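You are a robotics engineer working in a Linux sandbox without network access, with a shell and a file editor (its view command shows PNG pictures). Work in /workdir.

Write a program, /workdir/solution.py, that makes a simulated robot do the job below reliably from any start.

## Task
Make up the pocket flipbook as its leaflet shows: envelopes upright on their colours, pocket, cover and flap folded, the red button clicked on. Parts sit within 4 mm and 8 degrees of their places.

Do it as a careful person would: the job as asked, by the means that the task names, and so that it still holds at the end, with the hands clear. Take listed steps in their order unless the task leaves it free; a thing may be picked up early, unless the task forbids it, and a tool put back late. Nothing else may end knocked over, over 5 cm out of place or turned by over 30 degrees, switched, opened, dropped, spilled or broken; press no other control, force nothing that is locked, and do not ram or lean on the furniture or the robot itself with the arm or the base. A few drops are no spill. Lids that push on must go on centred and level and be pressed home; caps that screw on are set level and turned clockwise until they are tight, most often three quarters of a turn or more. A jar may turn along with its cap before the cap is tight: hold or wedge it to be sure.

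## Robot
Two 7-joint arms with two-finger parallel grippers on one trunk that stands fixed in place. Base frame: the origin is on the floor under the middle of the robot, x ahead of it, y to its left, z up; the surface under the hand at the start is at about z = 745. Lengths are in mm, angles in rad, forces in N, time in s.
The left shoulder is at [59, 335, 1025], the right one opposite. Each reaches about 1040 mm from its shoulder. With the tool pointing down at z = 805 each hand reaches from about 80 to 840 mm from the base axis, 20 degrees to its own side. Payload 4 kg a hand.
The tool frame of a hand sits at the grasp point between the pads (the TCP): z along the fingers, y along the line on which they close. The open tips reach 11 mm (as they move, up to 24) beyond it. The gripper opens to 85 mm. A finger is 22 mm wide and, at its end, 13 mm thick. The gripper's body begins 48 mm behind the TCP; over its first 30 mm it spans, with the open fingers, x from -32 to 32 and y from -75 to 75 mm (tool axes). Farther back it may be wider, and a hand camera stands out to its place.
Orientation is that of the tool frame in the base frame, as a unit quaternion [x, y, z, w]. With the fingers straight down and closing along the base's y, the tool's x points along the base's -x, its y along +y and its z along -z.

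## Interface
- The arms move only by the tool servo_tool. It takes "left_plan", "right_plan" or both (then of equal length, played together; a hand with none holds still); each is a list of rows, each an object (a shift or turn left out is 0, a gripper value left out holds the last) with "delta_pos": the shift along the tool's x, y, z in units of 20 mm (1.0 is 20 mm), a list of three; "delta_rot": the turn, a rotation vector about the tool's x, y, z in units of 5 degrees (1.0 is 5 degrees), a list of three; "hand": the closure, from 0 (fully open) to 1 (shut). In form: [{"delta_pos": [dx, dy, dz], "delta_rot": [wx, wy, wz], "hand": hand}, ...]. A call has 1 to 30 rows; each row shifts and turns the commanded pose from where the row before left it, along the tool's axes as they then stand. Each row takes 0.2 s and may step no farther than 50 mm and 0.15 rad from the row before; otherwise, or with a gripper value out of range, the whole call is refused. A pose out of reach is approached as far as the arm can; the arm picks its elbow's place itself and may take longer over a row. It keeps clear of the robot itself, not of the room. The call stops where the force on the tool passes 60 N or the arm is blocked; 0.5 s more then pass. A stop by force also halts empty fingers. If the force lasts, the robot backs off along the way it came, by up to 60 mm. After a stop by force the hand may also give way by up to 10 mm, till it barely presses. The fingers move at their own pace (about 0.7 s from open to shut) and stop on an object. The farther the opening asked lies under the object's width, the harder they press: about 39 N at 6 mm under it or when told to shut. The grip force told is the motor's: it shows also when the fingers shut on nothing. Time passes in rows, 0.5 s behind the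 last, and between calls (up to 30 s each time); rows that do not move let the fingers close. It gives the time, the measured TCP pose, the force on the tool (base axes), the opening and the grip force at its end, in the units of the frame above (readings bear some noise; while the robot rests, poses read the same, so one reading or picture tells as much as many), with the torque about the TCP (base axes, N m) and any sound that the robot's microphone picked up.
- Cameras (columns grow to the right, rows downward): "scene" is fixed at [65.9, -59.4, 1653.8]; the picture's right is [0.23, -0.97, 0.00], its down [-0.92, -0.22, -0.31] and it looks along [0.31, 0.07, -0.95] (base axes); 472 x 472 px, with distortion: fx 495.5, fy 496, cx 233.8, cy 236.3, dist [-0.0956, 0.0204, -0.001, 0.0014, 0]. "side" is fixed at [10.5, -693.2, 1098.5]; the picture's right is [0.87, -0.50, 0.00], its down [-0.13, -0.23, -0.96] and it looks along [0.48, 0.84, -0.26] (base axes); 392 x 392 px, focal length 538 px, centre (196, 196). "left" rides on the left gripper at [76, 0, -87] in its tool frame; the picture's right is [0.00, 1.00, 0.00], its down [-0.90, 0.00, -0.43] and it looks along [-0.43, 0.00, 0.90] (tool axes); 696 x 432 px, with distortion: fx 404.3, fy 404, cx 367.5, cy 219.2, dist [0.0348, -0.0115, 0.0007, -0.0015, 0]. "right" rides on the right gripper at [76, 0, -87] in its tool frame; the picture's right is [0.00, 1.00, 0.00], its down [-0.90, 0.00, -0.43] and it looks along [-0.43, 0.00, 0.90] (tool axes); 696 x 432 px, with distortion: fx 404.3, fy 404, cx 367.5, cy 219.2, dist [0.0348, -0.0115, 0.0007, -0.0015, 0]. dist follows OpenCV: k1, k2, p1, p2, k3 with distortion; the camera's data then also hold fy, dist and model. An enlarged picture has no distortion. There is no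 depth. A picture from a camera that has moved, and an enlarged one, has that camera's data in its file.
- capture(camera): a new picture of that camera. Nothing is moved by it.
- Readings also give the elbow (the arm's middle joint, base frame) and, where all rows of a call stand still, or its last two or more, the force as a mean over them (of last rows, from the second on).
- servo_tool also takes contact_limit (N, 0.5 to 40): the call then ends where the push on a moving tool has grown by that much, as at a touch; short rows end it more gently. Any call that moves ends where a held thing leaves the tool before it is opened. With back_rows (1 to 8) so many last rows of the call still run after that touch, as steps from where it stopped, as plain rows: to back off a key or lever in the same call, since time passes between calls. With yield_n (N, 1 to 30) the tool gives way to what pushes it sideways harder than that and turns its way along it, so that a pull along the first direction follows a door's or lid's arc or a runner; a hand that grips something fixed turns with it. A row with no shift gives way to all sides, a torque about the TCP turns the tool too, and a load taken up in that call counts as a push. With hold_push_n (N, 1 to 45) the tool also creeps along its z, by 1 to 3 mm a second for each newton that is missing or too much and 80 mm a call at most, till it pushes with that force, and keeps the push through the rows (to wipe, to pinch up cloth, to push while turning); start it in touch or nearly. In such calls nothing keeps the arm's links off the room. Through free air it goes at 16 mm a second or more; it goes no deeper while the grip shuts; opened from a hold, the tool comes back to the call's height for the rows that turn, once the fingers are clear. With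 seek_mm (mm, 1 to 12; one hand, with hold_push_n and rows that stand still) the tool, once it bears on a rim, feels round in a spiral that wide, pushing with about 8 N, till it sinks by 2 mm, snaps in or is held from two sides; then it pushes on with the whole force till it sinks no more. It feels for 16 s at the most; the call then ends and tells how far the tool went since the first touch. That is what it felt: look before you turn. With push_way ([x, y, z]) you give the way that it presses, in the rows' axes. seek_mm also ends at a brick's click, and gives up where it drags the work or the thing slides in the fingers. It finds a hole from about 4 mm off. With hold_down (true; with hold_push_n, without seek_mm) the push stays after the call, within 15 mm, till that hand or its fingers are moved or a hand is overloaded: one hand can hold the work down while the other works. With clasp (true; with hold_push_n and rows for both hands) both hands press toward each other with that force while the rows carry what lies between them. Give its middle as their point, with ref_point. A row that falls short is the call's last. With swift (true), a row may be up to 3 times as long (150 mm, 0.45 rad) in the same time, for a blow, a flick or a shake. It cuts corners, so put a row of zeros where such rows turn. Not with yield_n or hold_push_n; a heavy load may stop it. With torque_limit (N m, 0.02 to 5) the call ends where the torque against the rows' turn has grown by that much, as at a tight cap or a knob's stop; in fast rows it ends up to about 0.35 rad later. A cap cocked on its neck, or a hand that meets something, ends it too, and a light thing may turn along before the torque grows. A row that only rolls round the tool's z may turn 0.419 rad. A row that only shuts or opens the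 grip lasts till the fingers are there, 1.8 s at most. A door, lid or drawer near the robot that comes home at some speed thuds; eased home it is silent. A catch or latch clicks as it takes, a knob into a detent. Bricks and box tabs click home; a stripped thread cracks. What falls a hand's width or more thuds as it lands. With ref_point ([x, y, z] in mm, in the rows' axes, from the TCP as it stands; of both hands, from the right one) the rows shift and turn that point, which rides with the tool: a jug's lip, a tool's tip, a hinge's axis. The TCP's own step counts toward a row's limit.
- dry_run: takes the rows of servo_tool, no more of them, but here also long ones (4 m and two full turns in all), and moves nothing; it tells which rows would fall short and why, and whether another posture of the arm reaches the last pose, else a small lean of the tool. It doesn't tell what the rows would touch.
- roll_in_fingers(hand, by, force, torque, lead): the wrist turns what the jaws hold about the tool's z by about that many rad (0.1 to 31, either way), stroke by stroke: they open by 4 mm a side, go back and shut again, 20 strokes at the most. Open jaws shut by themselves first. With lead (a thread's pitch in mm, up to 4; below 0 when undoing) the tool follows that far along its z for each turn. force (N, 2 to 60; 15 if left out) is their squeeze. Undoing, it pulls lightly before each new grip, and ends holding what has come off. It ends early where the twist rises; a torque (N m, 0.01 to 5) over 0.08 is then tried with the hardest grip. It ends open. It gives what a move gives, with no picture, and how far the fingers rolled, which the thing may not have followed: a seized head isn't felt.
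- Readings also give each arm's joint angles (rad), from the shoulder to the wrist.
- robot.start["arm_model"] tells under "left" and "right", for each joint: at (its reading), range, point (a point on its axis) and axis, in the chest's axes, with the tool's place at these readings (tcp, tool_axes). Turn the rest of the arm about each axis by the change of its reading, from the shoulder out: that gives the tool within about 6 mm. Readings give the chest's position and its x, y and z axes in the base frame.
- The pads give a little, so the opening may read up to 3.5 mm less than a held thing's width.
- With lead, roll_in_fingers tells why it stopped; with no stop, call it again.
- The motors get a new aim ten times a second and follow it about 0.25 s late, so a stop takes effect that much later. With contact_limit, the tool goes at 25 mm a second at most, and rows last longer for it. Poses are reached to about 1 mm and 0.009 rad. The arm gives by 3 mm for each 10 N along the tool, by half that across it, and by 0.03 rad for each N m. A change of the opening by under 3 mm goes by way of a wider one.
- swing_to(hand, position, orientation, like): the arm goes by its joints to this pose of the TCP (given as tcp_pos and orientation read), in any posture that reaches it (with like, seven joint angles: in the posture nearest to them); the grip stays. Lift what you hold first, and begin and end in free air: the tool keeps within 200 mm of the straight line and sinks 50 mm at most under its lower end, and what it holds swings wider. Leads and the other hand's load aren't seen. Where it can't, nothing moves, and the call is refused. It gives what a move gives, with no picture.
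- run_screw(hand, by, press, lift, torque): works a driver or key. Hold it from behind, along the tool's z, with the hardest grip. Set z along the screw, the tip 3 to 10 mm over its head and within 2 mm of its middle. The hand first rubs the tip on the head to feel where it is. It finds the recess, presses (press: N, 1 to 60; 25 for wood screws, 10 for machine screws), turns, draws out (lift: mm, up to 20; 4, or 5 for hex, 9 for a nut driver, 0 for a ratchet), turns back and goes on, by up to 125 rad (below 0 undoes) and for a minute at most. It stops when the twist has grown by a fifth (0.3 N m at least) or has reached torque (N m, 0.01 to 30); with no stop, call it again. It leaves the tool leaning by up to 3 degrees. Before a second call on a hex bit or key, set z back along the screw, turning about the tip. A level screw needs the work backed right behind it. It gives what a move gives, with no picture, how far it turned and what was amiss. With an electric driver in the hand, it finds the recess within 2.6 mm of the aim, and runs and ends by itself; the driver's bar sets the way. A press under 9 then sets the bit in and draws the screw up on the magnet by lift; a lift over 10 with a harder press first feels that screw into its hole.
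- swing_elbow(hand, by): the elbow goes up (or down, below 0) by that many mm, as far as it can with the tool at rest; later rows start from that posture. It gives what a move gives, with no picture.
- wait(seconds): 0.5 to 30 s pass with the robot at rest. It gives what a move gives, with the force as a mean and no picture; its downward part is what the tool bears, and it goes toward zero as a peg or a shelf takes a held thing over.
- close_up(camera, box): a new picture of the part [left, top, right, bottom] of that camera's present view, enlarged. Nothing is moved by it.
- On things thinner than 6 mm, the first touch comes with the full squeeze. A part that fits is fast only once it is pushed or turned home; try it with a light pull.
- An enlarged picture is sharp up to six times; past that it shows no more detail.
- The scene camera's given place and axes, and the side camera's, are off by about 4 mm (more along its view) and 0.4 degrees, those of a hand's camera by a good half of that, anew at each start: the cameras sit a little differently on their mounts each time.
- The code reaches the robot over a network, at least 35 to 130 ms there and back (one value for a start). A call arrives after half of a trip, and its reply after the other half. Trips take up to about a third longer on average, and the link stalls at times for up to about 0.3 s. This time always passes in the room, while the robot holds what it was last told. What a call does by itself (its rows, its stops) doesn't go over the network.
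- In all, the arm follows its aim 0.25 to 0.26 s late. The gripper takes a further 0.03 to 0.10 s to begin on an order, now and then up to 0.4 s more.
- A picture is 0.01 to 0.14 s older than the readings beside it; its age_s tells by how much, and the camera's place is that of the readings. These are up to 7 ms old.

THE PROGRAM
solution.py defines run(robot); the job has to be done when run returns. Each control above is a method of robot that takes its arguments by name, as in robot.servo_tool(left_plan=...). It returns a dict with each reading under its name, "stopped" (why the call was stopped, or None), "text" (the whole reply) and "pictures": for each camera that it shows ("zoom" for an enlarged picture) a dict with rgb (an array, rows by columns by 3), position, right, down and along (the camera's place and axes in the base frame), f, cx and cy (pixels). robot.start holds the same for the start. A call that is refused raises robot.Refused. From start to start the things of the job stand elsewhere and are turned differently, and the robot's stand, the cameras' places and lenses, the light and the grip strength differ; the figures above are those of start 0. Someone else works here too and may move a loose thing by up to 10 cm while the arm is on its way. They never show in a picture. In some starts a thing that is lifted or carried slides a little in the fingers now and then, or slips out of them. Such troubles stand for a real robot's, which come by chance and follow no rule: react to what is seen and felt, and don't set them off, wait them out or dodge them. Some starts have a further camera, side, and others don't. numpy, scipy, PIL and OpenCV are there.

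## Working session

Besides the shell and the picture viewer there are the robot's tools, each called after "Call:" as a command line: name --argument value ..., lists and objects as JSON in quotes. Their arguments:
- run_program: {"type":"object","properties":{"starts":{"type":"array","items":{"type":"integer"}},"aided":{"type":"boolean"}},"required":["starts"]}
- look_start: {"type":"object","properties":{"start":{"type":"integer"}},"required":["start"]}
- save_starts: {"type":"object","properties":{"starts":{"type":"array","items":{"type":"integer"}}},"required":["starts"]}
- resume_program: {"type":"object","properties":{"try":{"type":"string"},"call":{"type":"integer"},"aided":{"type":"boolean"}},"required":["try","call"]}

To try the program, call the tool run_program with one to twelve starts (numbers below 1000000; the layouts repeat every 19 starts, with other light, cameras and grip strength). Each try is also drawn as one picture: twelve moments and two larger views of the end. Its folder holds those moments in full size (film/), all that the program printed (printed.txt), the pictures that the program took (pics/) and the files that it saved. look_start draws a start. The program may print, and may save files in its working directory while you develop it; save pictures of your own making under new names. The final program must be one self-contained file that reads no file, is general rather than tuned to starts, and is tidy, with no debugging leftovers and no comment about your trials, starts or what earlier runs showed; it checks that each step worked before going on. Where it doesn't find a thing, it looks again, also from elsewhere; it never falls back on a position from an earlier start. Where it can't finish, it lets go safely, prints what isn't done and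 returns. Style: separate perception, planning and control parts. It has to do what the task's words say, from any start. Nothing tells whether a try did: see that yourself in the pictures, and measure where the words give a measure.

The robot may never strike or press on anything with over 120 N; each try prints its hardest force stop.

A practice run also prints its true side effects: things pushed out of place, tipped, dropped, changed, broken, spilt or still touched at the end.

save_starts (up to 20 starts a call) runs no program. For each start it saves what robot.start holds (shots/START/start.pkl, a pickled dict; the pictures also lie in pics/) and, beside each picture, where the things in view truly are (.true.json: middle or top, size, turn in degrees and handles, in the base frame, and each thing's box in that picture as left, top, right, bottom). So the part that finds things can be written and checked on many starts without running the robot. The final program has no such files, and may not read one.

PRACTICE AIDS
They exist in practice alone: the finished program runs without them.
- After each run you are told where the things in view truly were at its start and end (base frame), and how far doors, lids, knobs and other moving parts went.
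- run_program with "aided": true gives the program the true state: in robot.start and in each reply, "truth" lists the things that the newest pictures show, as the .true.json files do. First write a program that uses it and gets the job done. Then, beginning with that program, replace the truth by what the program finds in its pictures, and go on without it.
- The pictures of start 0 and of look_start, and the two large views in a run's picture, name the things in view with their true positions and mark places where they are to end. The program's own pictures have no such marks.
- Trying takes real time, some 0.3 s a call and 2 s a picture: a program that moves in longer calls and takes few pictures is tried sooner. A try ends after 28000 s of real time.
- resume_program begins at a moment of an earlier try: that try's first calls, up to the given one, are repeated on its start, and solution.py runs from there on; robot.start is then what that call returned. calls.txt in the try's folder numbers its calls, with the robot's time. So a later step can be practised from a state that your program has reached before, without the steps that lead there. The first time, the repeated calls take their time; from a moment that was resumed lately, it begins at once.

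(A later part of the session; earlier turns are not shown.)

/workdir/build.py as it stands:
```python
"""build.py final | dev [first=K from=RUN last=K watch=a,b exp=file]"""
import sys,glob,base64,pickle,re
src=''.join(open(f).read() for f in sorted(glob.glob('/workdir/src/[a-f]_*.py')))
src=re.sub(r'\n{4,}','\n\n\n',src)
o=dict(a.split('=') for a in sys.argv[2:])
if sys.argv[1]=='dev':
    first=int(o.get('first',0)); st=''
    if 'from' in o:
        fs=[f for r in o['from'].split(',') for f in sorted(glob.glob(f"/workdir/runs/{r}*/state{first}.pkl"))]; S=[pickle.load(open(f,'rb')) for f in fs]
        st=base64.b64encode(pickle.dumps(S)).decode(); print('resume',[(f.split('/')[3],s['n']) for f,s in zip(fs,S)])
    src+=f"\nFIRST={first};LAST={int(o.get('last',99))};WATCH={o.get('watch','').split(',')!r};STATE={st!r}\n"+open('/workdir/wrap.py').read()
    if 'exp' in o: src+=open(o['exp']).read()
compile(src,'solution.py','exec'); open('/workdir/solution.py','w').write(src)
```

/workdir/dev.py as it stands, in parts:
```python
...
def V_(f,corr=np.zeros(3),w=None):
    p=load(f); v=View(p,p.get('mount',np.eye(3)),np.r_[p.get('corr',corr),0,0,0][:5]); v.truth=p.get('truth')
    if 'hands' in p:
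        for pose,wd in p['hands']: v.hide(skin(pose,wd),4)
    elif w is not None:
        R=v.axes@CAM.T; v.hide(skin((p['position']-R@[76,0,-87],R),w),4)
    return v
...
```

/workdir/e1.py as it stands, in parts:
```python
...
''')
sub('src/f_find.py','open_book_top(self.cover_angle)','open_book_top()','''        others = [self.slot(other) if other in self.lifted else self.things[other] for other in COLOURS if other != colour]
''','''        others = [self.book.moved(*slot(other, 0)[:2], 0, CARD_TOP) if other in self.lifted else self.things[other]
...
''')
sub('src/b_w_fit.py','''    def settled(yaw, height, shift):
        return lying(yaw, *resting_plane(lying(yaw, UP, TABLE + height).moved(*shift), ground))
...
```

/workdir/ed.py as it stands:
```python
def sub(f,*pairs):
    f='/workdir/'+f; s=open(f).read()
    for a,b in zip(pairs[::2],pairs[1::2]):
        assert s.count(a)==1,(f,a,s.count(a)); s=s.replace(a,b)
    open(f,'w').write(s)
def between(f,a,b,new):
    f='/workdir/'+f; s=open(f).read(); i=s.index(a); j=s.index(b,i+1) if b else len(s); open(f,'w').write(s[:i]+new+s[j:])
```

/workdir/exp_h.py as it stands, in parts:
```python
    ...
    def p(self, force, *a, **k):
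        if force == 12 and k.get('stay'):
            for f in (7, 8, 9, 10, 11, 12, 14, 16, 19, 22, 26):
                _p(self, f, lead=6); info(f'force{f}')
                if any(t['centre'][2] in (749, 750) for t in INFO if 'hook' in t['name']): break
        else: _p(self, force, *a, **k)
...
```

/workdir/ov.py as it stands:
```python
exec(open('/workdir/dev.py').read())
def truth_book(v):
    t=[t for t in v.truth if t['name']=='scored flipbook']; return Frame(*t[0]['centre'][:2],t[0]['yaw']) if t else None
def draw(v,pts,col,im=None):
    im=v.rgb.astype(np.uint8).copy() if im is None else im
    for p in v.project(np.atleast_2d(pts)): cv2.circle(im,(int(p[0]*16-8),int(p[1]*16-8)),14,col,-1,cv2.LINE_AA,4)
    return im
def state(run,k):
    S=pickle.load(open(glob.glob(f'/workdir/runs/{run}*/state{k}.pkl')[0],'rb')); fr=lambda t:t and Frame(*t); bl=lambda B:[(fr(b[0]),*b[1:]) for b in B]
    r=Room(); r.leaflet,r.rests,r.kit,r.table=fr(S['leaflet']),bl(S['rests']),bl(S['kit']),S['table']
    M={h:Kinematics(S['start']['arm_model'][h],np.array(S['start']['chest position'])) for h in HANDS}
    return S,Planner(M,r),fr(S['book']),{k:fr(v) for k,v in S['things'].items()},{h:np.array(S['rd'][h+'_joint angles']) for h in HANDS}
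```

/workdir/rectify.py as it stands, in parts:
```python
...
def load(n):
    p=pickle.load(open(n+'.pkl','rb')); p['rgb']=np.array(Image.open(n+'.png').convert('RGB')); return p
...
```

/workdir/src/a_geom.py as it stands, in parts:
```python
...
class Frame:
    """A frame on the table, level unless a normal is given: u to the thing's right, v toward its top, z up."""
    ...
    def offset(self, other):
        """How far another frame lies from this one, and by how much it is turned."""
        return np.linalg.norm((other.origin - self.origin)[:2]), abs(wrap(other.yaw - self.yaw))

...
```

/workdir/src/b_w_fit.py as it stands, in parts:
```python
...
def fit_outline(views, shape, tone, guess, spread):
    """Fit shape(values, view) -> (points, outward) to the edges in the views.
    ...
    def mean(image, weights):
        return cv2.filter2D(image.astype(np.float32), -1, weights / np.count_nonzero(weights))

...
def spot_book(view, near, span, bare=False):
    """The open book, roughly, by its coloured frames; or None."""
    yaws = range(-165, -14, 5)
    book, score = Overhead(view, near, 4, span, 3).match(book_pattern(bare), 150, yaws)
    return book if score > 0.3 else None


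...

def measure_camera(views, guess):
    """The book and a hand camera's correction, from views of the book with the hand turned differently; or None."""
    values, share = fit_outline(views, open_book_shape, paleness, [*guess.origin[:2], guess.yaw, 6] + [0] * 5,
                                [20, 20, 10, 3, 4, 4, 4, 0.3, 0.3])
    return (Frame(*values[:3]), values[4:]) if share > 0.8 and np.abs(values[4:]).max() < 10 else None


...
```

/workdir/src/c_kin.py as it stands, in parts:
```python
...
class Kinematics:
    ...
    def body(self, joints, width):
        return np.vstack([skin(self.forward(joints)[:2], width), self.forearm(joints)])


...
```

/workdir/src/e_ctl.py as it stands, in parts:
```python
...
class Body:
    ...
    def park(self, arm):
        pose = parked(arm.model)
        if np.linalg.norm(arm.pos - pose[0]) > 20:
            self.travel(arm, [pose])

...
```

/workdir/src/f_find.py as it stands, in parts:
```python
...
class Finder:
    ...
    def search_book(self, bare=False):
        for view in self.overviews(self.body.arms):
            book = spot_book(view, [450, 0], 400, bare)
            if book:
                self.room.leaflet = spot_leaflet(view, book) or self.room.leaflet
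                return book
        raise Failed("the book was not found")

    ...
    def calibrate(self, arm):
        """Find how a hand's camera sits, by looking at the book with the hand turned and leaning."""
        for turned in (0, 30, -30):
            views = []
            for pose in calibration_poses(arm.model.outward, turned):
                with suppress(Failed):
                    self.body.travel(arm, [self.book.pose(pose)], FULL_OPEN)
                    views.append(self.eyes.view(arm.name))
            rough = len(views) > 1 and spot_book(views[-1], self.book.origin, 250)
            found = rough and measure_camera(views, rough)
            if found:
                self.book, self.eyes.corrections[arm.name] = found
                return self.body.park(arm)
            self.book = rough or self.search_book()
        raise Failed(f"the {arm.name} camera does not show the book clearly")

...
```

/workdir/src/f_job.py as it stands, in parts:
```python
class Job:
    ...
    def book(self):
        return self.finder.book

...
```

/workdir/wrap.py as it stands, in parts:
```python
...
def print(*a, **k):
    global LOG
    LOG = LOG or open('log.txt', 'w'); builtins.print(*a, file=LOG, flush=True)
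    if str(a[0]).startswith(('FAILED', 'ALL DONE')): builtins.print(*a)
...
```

```bash
cd /workdir && cat > /tmp/e.py <<'E'
from ed import sub
sub('src/b_w_fit.py','''def measure_camera(views, guess):
    """The book and a hand camera's correction, from views of the book with the hand turned differently; or None."""
    values, share = fit_outline(views, open_book_shape, paleness, [*guess.origin[:2], guess.yaw, 6] + [0] * 5,
                                [20, 20, 10, 3, 4, 4, 4, 0.3, 0.3])
    return (Frame(*values[:3]), values[4:]) if share > 0.8 and np.abs(values[4:]).max() < 10 else None
''','''def measure_camera(views, guesses):
    """The book and a hand camera's correction, from views of the book with the hand turned differently; or None.

    The guesses at the book come from opposite sides, so that the camera's error drops out of their mean.
    """
    place = np.mean([[*guess.origin[:2], guess.yaw] for guess in guesses], 0)
    for shift in ((0, 0), (5, 0), (-5, 0), (0, 5), (0, -5)):
        values, share = fit_outline(views, open_book_shape, paleness, [*place, 7, *shift, 0, 0, 0],
                                    [20, 20, 10, 3, 4, 4, 4, 0.3, 0.3])
        if share > 0.8 and np.abs(values[4:]).max() < 14:
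            return Frame(*values[:3]), values[4:]
    return None
''')
sub('src/f_find.py','''            rough = len(views) > 1 and spot_book(views[-1], self.book.origin, 250)
            found = rough and measure_camera(views, rough)
            if found:
                self.book, self.eyes.corrections[arm.name] = found
                return self.body.park(arm)
            self.book = rough or self.search_book()
''','''            rough = [book for view in views[:1] + views[-1:] if (book := spot_book(view, self.book.origin, 250))]
            found = len(views) > 1 and rough and measure_camera(views, rough)
            if found:
                self.book, self.eyes.corrections[arm.name] = found
                return self.body.park(arm)
            self.book = rough[-1] if rough else self.search_book()
''')
E
PYTHONPATH=. python /tmp/e.py && cat > t29.py <<'E'
exec(open('ov.py').read())
from multiprocessing import Pool
sets=pickle.load(open('calsets.pkl','rb'))
def job(a):
    i,fs=a; rng=np.random.default_rng(i); e=np.r_[rng.normal(0,3,3),rng.normal(0,.2,2)]
    vs=[V_(f,e) for f in fs]; tb=truth_book(vs[-1])
    rough=[b for v in vs[:1]+vs[-1:] if (b:=spot_book(v,tb.origin,250))]
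    f=measure_camera(vs,rough)
    return [len(rough),*(f[0].offset(tb) if f else (99,99))]
with Pool(2) as p: R=np.array(p.map(job,list(enumerate(sets))))
print(R.min(0),R.max(0),(R[:,1]>50).sum())
E
time python t29.py; cat src/f_job.py
```

```text
[2.   0.02 0.  ] [2.   1.69 0.75] 0


class Job:
    """The leaflet's steps."""

    def __init__(self, robot):
        self.room = Room()
        self.body = Body(robot, self.room)
        self.finder = Finder(robot, self.body, self.room)
        self.eyes, self.planner = self.finder.eyes, self.body.planner
        self.left, self.right = self.body.arms.values()
        self.goal, self.flap_azimuth = None, None
        self.carrier, self.taken_at, self.span = None, None, None

    @property
    def book(self):
        return self.finder.book

    def steps(self):
        return [("finding the parts", self.finder.survey), ("making room", self.make_room),
                *[("the " + LABELS[colour], partial(self.put_envelope, colour)) for colour in COLOURS],
                ("the pocket", self.fold_pocket), ("the cover", self.fold_cover), ("the flap", self.fold_flap),
                ("the button", self.put_button), ("the last check", self.inspect)]

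    def let_go(self):
        """Put back what is carried, and take both hands away."""
        if self.carrier:
            with suppress(Failed):
                self.body.approach(self.carrier, self.taken_at, None)
            self.carrier.touch(-100 * UP, 2, 4)
            self.release()
        for arm in (self.left, self.right):
            self.body.rise(arm, 70)
        for arm in (self.left, self.right):
            self.body.park(arm)

    # ---------------------------------------------------------------- taking things

    def reach_for(self, name, plan, hands=HANDS):
        """Bring a hand over a thing and see it from there. plan(thing) gives (hand, grip, span, later poses)."""
        for _ in range(6):
            guess = self.finder.things[name]
            hand, grip, span, later = plan(guess)
            arm = self.body.make_way(hand, hands)
            self.body.travel(arm, [backed(grip, 75), grip, *later], span + GRIP_PLAY)
            if not self.finder.see(name, self.eyes.view(hand)):
                self.finder.find(name, hands)
                continue
            thing = self.finder.things[name]
            if thing.near(guess, 4 if name in self.finder.lifted else 12, 15, 4):
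                return arm, thing.pose(guess.local_pose(grip)), span
        raise Failed(f"the hand did not get over the {LABELS[name]}")

    def take(self, name, arm, grip, span):
        """Come down to a grip, close the fingers and lift; True if they then hold the thing."""
        arm.go(backed(grip, 22), step=25)
        if not self.finder.still_there(name, self.eyes.view(arm.name)):
            return False
        if name == "button":
            self.close_on_button(arm, grip)
        else:
            grip = self.close_on_envelope(arm, grip, span, 3 * (name in self.finder.lifted))
        self.finder.lifted.add(name)
        if arm.holds(span) and not arm.shift(22 * UP, step=8) and arm.holds(span):
            self.carrier, self.taken_at, self.span = arm, grip, span
            return True
        arm.grip(span + GRIP_PLAY)
        self.planner.balked.append(grip)
        return False

    def close_on_button(self, arm, grip):
        if not arm.go(grip, step=5, contact_limit=3):
            arm.settle(grip)
            arm.grip(0)

    def close_on_envelope(self, arm, grip, span, doubt):
        """Close at a grip, or deeper by `doubt` if there is room; gives the grip that it came to.

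        Where the ground is in the way, the fingers skim it and squeeze gently, lest they climb the envelope.
        One of them then holds the book down while the other peels the envelope off.
        """
        growth = tip_reach(span) - tip_reach(arm.width)
        if not arm.go(backed(grip, -doubt - growth), step=5, contact_limit=2.5):
            grip = backed(grip, -doubt / 2)
            arm.settle(grip)
            arm.grip(span - 4)
        elif (grip[0] - arm.pos) @ grip[1][:, 2] + growth < 7:
            arm.level()
            arm.go(backed((arm.aim, arm.aim_rot), growth - 0.3))
            arm.grip(span - 3)
            if arm.holds(span):
                arm.rock(np.sign((self.book.at([-45, 0, 0]) - arm.pos) @ arm.rot[:, 1]), 9, turn_step=0.03)
        return grip

    def still_carried(self, name):
        """Whether the thing is still between the fingers; if not, it is expected under the hand."""
        arm = self.carrier
        if not arm.holds(self.span):
            turned = Rotation.from_matrix(arm.rot @ self.taken_at[1].T).as_euler("zyx", degrees=True)[0]
            self.finder.things[name] = Frame(*arm.pos[:2], self.finder.things[name].yaw + turned, 30)
            self.carrier = None
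        return bool(self.carrier)

    def release(self, play=GRIP_PLAY):
        self.carrier.grip(self.span + play)
        self.body.rise(self.carrier)
        self.carrier = None

    # ---------------------------------------------------------------- making room

    def make_room(self, insist=False):
        """Put the book and the button where both hands can get at them. A hemmed-in button waits, unless it can't."""
        if not self.goal or self.goal.offset(self.book)[0] > 20:
            self.goal, self.flap_azimuth = self.planner.book_place(self.book)
        for _ in range(8):
            book, button = self.book, self.finder.things["button"]
            place = self.planner.button_place(button, book, self.goal, self.flap_azimuth)
            if place and (insist or button.height or self.staging_grip(button, place)[0] < 10):
                self.move_button(place)
            elif not place and self.planner.worth_sliding(book, self.goal, self.flap_azimuth):
                self.slide_book(self.goal)
                self.finder.find_book()
                if book.near(self.book, 3, 1.5):
                    self.goal = self.book
            else:
                return

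    def staging_grip(self, button, place):
        waiting = [thing for thing in self.finder.things.values() if thing.height == REST_TOP]
        return self.planner.button_grip(HANDS, [button, place], 0,
                                        open_book_blocks(self.book) + envelope_blocks(waiting))

    def move_button(self, place):
        def plan(button):
            _, hand, azimuth = self.staging_grip(button, place)
            grip, goal = (over_button(frame.origin, azimuth, 0) for frame in (button, place))
            return hand, grip, BUTTON_WIDTH, [goal]

        arm, grip, span = self.reach_for("button", plan)
        if self.take("button", arm, grip, span):
            goal = place.origin + grip[0] - self.finder.things["button"].origin, grip[1]
            arm.follow([raised(grip, 28), raised(goal, 28), raised(goal, 6)], step=20)
            if self.still_carried("button"):
                arm.touch(-14 * UP, 2)
                self.release()
                self.finder.things["button"] = place
        self.finder.find("button")

    def slide_book(self, goal):
        """Drag the book along the table with two fingertips on its back."""
        book = self.book
        hand, grip = self.planner.slide_grip(book, goal)
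        arm = self.body.make_way(hand)
        self.body.approach(arm, book.pose(grip), FULL_OPEN, [goal.pose(grip)], above=22)
        self.finder.see_book(self.eyes.view(hand))
        if book.offset(self.book)[0] < 5 and arm.touch(-28 * UP, 2):
            drag, turned = goal.at(grip[0]) - book.at(grip[0]), wrap(goal.yaw - book.yaw)
            lag, turn_lag = 1.5 * drag / max(1, np.linalg.norm(drag)), np.clip(1.5 * turned, -3.5, 3.5)
            arm.level()
            arm.press(6, along=[drag + lag], turned=turned + turn_lag)
            self.finder.book = goal
        self.body.rise(arm)

    # ---------------------------------------------------------------- the envelopes

    def put_envelope(self, colour):
        def plan(envelope):
            target = self.finder.slot(colour)
            clinging = any(envelope.offset(self.finder.slot(patch))[0] < 25 for patch in COLOURS)
            hand, grip, span = self.planner.envelope_grip(envelope, target, self.finder.ground(colour), clinging)
            return hand, envelope.pose(grip), span, [target.pose(grip)]

        for _ in range(8):
            arm, *grip = self.reach_for(colour, plan)
            laid = (self.finder.things[colour].near(self.finder.slot(colour), 2.5, 4, 3)
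                    or self.take(colour, arm, *grip) and self.lay_envelope(arm, colour))
            if laid and self.press_envelope(arm, colour):
                return
        raise Failed(f"the {LABELS[colour]} did not come to lie on its colour")

    def lay_envelope(self, arm, colour):
        """Carry an envelope to its colour and let it down; True if that was done."""
        def in_hand(points):
            return arm.pos + (points - grip[0]) @ grip[1] @ arm.rot.T

        grip = self.finder.things[colour].local_pose(self.taken_at)
        lookout = self.book.moved(*(31 * grip[1][:2, 0] - [45, 0]), 0, 35).pose(grip)
        for pose in (lookout, raised(lookout, 50)):
            arm.go(pose, step=25)
            if not self.still_carried(colour):
                return False
            view = self.eyes.view(arm.name)
            view.hide(in_hand(box_points((-31, 31), (-25, 25), (0, 3), 4)), 4)
            if self.finder.see_book(view):
                break
        position, axes = self.finder.slot(colour).pose(grip)
        arm.follow([(position + 32 * UP, axes), (position + 13 * UP, axes)], step=20)
        snowflake = find_snowflake(self.eyes.view(arm.name), colour, in_hand(SNOWFLAKE), 14)
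        if not self.still_carried(colour):
            return False
        slid = np.zeros(3) if snowflake is None else snowflake - in_hand(SNOWFLAKE)
        arm.settle((position - slid + 8 * UP, axes), step=10)
        arm.touch(-15 * UP, 2)
        self.release(7)
        self.finder.things[colour] = self.finder.slot(colour)
        return True

    def envelope_offset(self, colour, view):
        """How far the snowflake lies from where it belongs."""
        wanted = self.finder.slot(colour).at(SNOWFLAKE)
        snowflake = find_snowflake(view, colour, wanted, 12)
        return np.inf if snowflake is None else np.linalg.norm(snowflake - wanted)

    def press_envelope(self, arm, colour):
        view = self.eyes.view(arm.name)
        self.finder.see_book(view)
        if self.envelope_offset(colour, view) > 3.2:
            return False
        arm.grip(0)
        arm.go(tips_at(self.finder.slot(colour).at([0, 0, 10]), arm.aim_rot), step=15)
        arm.touch(-16 * UP, 3)
        arm.press(9)
        self.body.rise(arm)
        return True

    # ---------------------------------------------------------------- the folds

    def way(self, poses):
        return [self.book.pose(pose) for pose in poses]

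    def fold_pocket(self):
        """The left hand holds the book; the right one folds the pocket and keeps it down."""
        for _ in range(3):
            self.finder.find("button")
            self.finder.find_book()
            self.make_room(insist=True)
            self.body.approach(self.body.make_way("left"), self.book.pose(BOOK_HOLD), 0, above=12)
            if self.envelope_offset("cream", self.eyes.view("left")) < 6:
                self.left.hold(22, 20)
                self.sweep_pocket()
                self.left.shift(10 * UP, step=2)
                for view in self.finder.views_of_book(["left"]):
                    if self.finder.see_book(view) and shows_pocket_folded(view, self.book):
                        return
            self.let_go()
        raise Failed("the pocket did not fold over")

    def sweep_pocket(self):
        """Lift the pocket's edge with the side of a fingertip, and push the pocket over."""
        book, right = self.book, self.right
        self.body.approach(right, book.pose(POCKET_START), 0, self.way([POCKET_HOLD, FLAP_HOLD]))
        right.settle(book.pose(POCKET_START), step=4)
        if right.touch(16 * book.v, 2, 1):
            right.press(2.5, book.v, POCKET.arc(20, 50, 3) @ book.rot.T, lead=2)
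        right.follow(self.way(POCKET_STAND), step=5)
        self.square_gusset()
        right.follow(self.way(POCKET_SWEEP), step=5)
        right.hold(22)

    def square_gusset(self):
        """Bear on the foot of the upright pocket, and draw it up and in till the gusset under it stands upright."""
        def travel():
            return (right.pos - self.left.pos - start) @ inward

        right, inward = self.right, self.book.v
        right.touch(-6 * UP, 1.5, 1)
        right.press(7, inward, lead=7)
        start = right.pos - self.left.pos
        for lift in (2, 1.5, 0.7, 0.5, 0.5):
            if travel() < GUSSET_LIFTED:
                right.press(7, inward, [lift * UP], step=1, lead=0)
        for _ in range(14):
            if travel() < GUSSET_UPRIGHT:
                right.shift(0.4 * inward + 0.22 * UP)

    def crease(self, arm, fold, pose, opening, angles, later):
        """Slide a fingertip along the table to a panel's edge and lift the edge, so that the panel stays raised."""
        book = self.book
        self.body.approach(arm, book.pose(pose), opening, self.way(later))
        arm.touch(-14 * UP, 1.5)
        inward = -book.rot @ fold.out
        arm.press(1.5, along=[(10 + 0.14 * fold.point(0, angles[0], fold.length, 0)[2]) * inward], step=2, lead=0)
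        arm.press(2.5, inward, fold.arc(*angles, 8) @ book.rot.T, step=fold.length / 14, lead=1)

    def land(self, arm, fold, way, force, height, rubs, centring):
        """Lay a raised panel on the pin with the shut fingers; True once their tips have sunk to a height.

        A panel that stays on top of the pin is rubbed inward by each of `rubs` in turn, and at last let up again.
        """
        inward = -self.book.rot @ fold.out
        arm.follow(way, step=2.5, contact_limit=3)
        arm.aim_rot = way[-1][1]
        arm.press(force, lead=6)
        start = arm.pos
        for rub in rubs:
            if arm.tip[2] > TABLE + height:
                arm.press(force, along=[1.2 * (rub - (arm.pos - start) @ inward) * inward], step=0.4, lead=1)
        if arm.tip[2] < TABLE + height:
            for distance in centring:
                arm.rub(force, inward, distance)
            return True
        arm.follow(way[-3::-1], step=3)
        return False

    def fold_cover(self):
        """The left hand stands the cover and its spine up, lays the cover on the pin and keeps it down."""
        left, right = self.left, self.right
        self.pinch_cover()
        self.bend_spine()
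        right.shift(12 * UP, step=3)
        right.go(self.book.pose(raised(POCKET_TIP_HOLD, 8)), step=4)
        right.hold(14)
        left.grip(40)
        left.go(backed((left.aim, left.aim_rot), 46), step=10)
        left.follow(self.way(COVER_ROUND), step=12, width=0)
        left.trim()
        left.follow(self.way(COVER_SWEEP), step=5, contact_limit=2.5)
        right.shift(7.5 * UP, step=2)
        right.follow(self.way(POCKET_LEAVE), step=4)
        right.hold(14, 24)
        way = self.way(COVER_LAND)
        if not any(self.land(left, COVER, way, 7, SHUT_COVER + 1, COVER_RUBS, COVER_CENTRING) for _ in range(3)):
            raise Failed("the cover's hole did not go on the stud")
        left.press(COVER_PRESS, stay=True)

    def bend_spine(self):
        """Carry the pinched cover round till its root, as the hand measures it, has stood the spine upright."""
        left, book = self.left, self.book
        lift = left.pos[2] - book.pose(COVER_RAISE[-1])[0][2]
        *rising, relaxed = (raised(pose, lift) for pose in self.way(SPINE_BEND))
        left.follow(rising, step=3)
        for _ in range(6):
            missing = (book.at(SPINE_PEAK) - left.pos - left.rot @ PINCHED_ROOT) @ book.u
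            if missing > 0.5:
                left.shift(min(2, 0.7 * missing) * book.u, step=1)
        left.go(relaxed, step=3)

    def pinch_cover(self):
        """Get a finger under the cover, raise it, and take it between the fingers."""
        left = self.left
        for _ in range(3):
            if self.finder.cover_angle < 15:
                self.crease(left, COVER, COVER_CREASE, 64, (self.finder.cover_angle, 74), [COVER_FORK, COVER_HOLD])
                left.shift(10 * self.book.rot @ COVER.along(70), step=4)
            else:
                self.body.approach(left, self.book.pose(COVER_RETURN[0]), 50, self.way([COVER_FORK, COVER_HOLD]))
            left.follow(self.way(COVER_RETURN), step=15, width=50)
            left.trim()
            left.follow(self.way(COVER_RAISE), step=5, contact_limit=5)
            left.trim()
            left.grip(0)
            if left.width > 3:
                return
            self.body.rise(left, 100)
            any(map(self.finder.see_book, self.finder.views_of_book(["left"])))
        raise Failed("the cover did not come between the fingers")

    def fold_flap(self):
        """The right hand stands the flap and its wing up, lays the flap on the pin and keeps it down."""
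        right, sweep = self.right, flap_sweep(self.flap_azimuth)
        for _ in range(4):
            flap_is_down = right.tip[2] < TABLE + 11
            right.shift(10 * UP, step=3)
            self.follow_pin()
            if flap_is_down:
                self.crease(right, FLAP, FLAP_CREASE, 44, (8, 72), [FLAP_UPRIGHT])
            else:
                self.body.approach(right, self.book.pose(FLAP_CREASE), 44, self.way([FLAP_UPRIGHT]), above=4)
            self.square_wing()
            self.follow_pin()
            self.body.approach(right, self.book.pose(sweep[0]), 0, self.way(sweep[1:]))
            right.settle(self.book.pose(sweep[0]), step=10)
            way = self.way(flap_landing(self.flap_azimuth))
            if self.land(right, FLAP, way, 6, SHUT_FLAP + 2.5, FLAP_RUBS, FLAP_CENTRING) \
                    and shows_book_shut(self.eyes.view("left"), self.book):
                right.press(8, stay=True)
                self.left.shift(12 * UP, step=3)
                self.finder.shut = True
                return
        raise Failed("the flap's hole did not go on the stud")

    def square_wing(self):
        """Bear on the foot of the raised flap, and carry it round till the wing stands upright."""
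        right, book = self.right, self.book
        right.go(book.pose(FLAP_FOOT), step=4)
        right.touch(-6 * UP, 1.5, 1)
        right.press(3, -book.u, FLAP.arc(12, 90, 10, FLAP.strip) @ book.rot.T, step=2, lead=7)
        right.shift(10 * book.u, step=4)
        self.body.rise(right)

    def follow_pin(self):
        """Look at the pin, and take the book to have shifted with it."""
        near = self.book.at(PIN)
        for pose in (None, *self.way(PIN_LOOKS)):
            if pose:
                self.body.travel(self.right, [pose], 50)
            pin = find_pin(self.eyes.view("right" if pose else "left", near), near, 10)
            if pin is not None:
                self.finder.book = Frame(*(self.book.origin + pin - near)[:2], self.book.yaw)
                return
        raise Failed("the stud does not show")

    # ---------------------------------------------------------------- the button

    def put_button(self):
        left = self.left
        press = self.book.pose(button_press(self.flap_azimuth))

        def plan(button):
            _, hand, azimuth = self.planner.button_grip(["left"], [button], BUTTON_LEAN, closed_book_blocks(self.book),
                                                        self.body.beside(left), press)
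            return hand, over_button(button.origin, azimuth, BUTTON_LEAN), BUTTON_WIDTH, [press]

        for _ in range(5):
            _, grip, span = self.reach_for("button", plan, ["left"])
            foot = grip[1].T @ (self.finder.things["button"].origin - grip[0])
            if self.take("button", left, grip, span) and self.click_button(press, foot * [1, 0, 1]):
                self.release()
                return
        raise Failed("the button did not click on")

    def click_button(self, press, foot):
        """Carry the button, whose foot is at a point of the tool's axes, to the pin and press it on."""
        left, axes = self.left, press[1]
        self.body.travel(left, [raised(press, 45), press])
        for height in (25, 32, 20):
            left.settle(raised(press, height), step=10)
            if not self.still_carried("button"):
                return False
            near, position = self.book.at(PIN), left.pos + left.rot @ foot
            view = self.eyes.view("left", near + 8 * UP, 35)
            view.free[:] = 1
            pin = find_pin(view, near, 10)
            button = measure_button(view, Frame(*position[:2], 0, position[2] - TABLE), held=True)
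            if pin is not None and button:
                foot = left.rot.T @ (button.origin - left.pos)
                return self.feel_for_pin((np.r_[pin[:2], TABLE + PIN[2] + 3] - axes @ foot, axes), foot)
        raise Failed("the stud and the button do not show")

    def feel_for_pin(self, start, foot):
        """Let the button down at one spot after another round a pose, and press where it sinks; True at the click."""
        left = self.left
        left.clicked = False
        for offset in PROBES:
            left.settle((start[0] + offset, start[1]), within=0.3, step=5)
            left.touch(-14 * UP, 2.5, 1)
            if left.clicked or (left.pos + left.rot @ foot)[2] - TABLE < PIN[2] - 2.5:
                left.press(10, lead=5)
                if left.clicked:
                    return True
            left.go((np.r_[left.aim[:2], start[0][2]], start[1]), step=3)
            if not self.still_carried("button"):
                return False
        raise Failed("the button did not find the stud")

    def inspect(self):
        """With the hands off, see that the book stays shut and the button on its pin."""
        self.let_go()
        seat = self.book.moved(*PIN[:2], 0, BUTTON_SEAT)
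        for view in self.finder.views_of_book(HANDS):
            button = measure_button(view, seat)
            if button and button.offset(seat)[0] < 10 and shows_book_shut(view, self.book):
                return self.let_go()
        raise Failed("the book does not show shut and buttoned")


def run(robot):
    job = Job(robot)
    steps = job.steps()
    for done, (_, step) in enumerate(steps):
        try:
            step()
        except (Failed, robot.Refused) as error:
            print(f"Stopped, as {error}. Not done: {', '.join(name for name, _ in steps[done:])}.")
            with suppress(Failed, robot.Refused):
                job.let_go()
            return
    print("The flipbook is made up.")
real	2m2.593s
user	3m59.852s
sys	0m1.290s
```

```bash
cd /workdir && python build.py dev exp=exp_fine.py && cat hs.sh exp_fine.py
```

```text
# hinge summary: last gusset-squaring state, and the states after each step
for f in /workdir/runs/$1*/log.txt; do echo $(echo $f | cut -d/ -f4) sq $(grep "FINE square_gusset" $f | tail -1 | grep -o "g[0-9]* p[-0-9]*") $(grep -hE "# done[6789] |FAILED" $f | sed 's/\[.*//; s/#//; s/done//; s/ [wf]-*[0-9] / /; s/ s0 c[0-9].*//'); done

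import sys
FINE = ('square_gusset',)
_play = Arm.play
def play(self, rows, **k):
    r = _play(self, rows, **k); f = sys._getframe(1); names = []
    while f: names.append(f.f_code.co_name); f = f.f_back
    hit = [n for n in names if n in FINE]
    if hit:
        o = J.left if self is J.right else J.right
        builtins.print('  FINE', hit[0], self.name[0], np.round(J.book.local(self.tip), 2).tolist(), 'other', np.round(J.book.local(o.pos)[:2], 2).tolist(), 'F', np.round(self.force @ J.book.rot, 1).tolist(), end=' ', file=LOG)
        info('fine', r=60)
    return r
Arm.play = play
```

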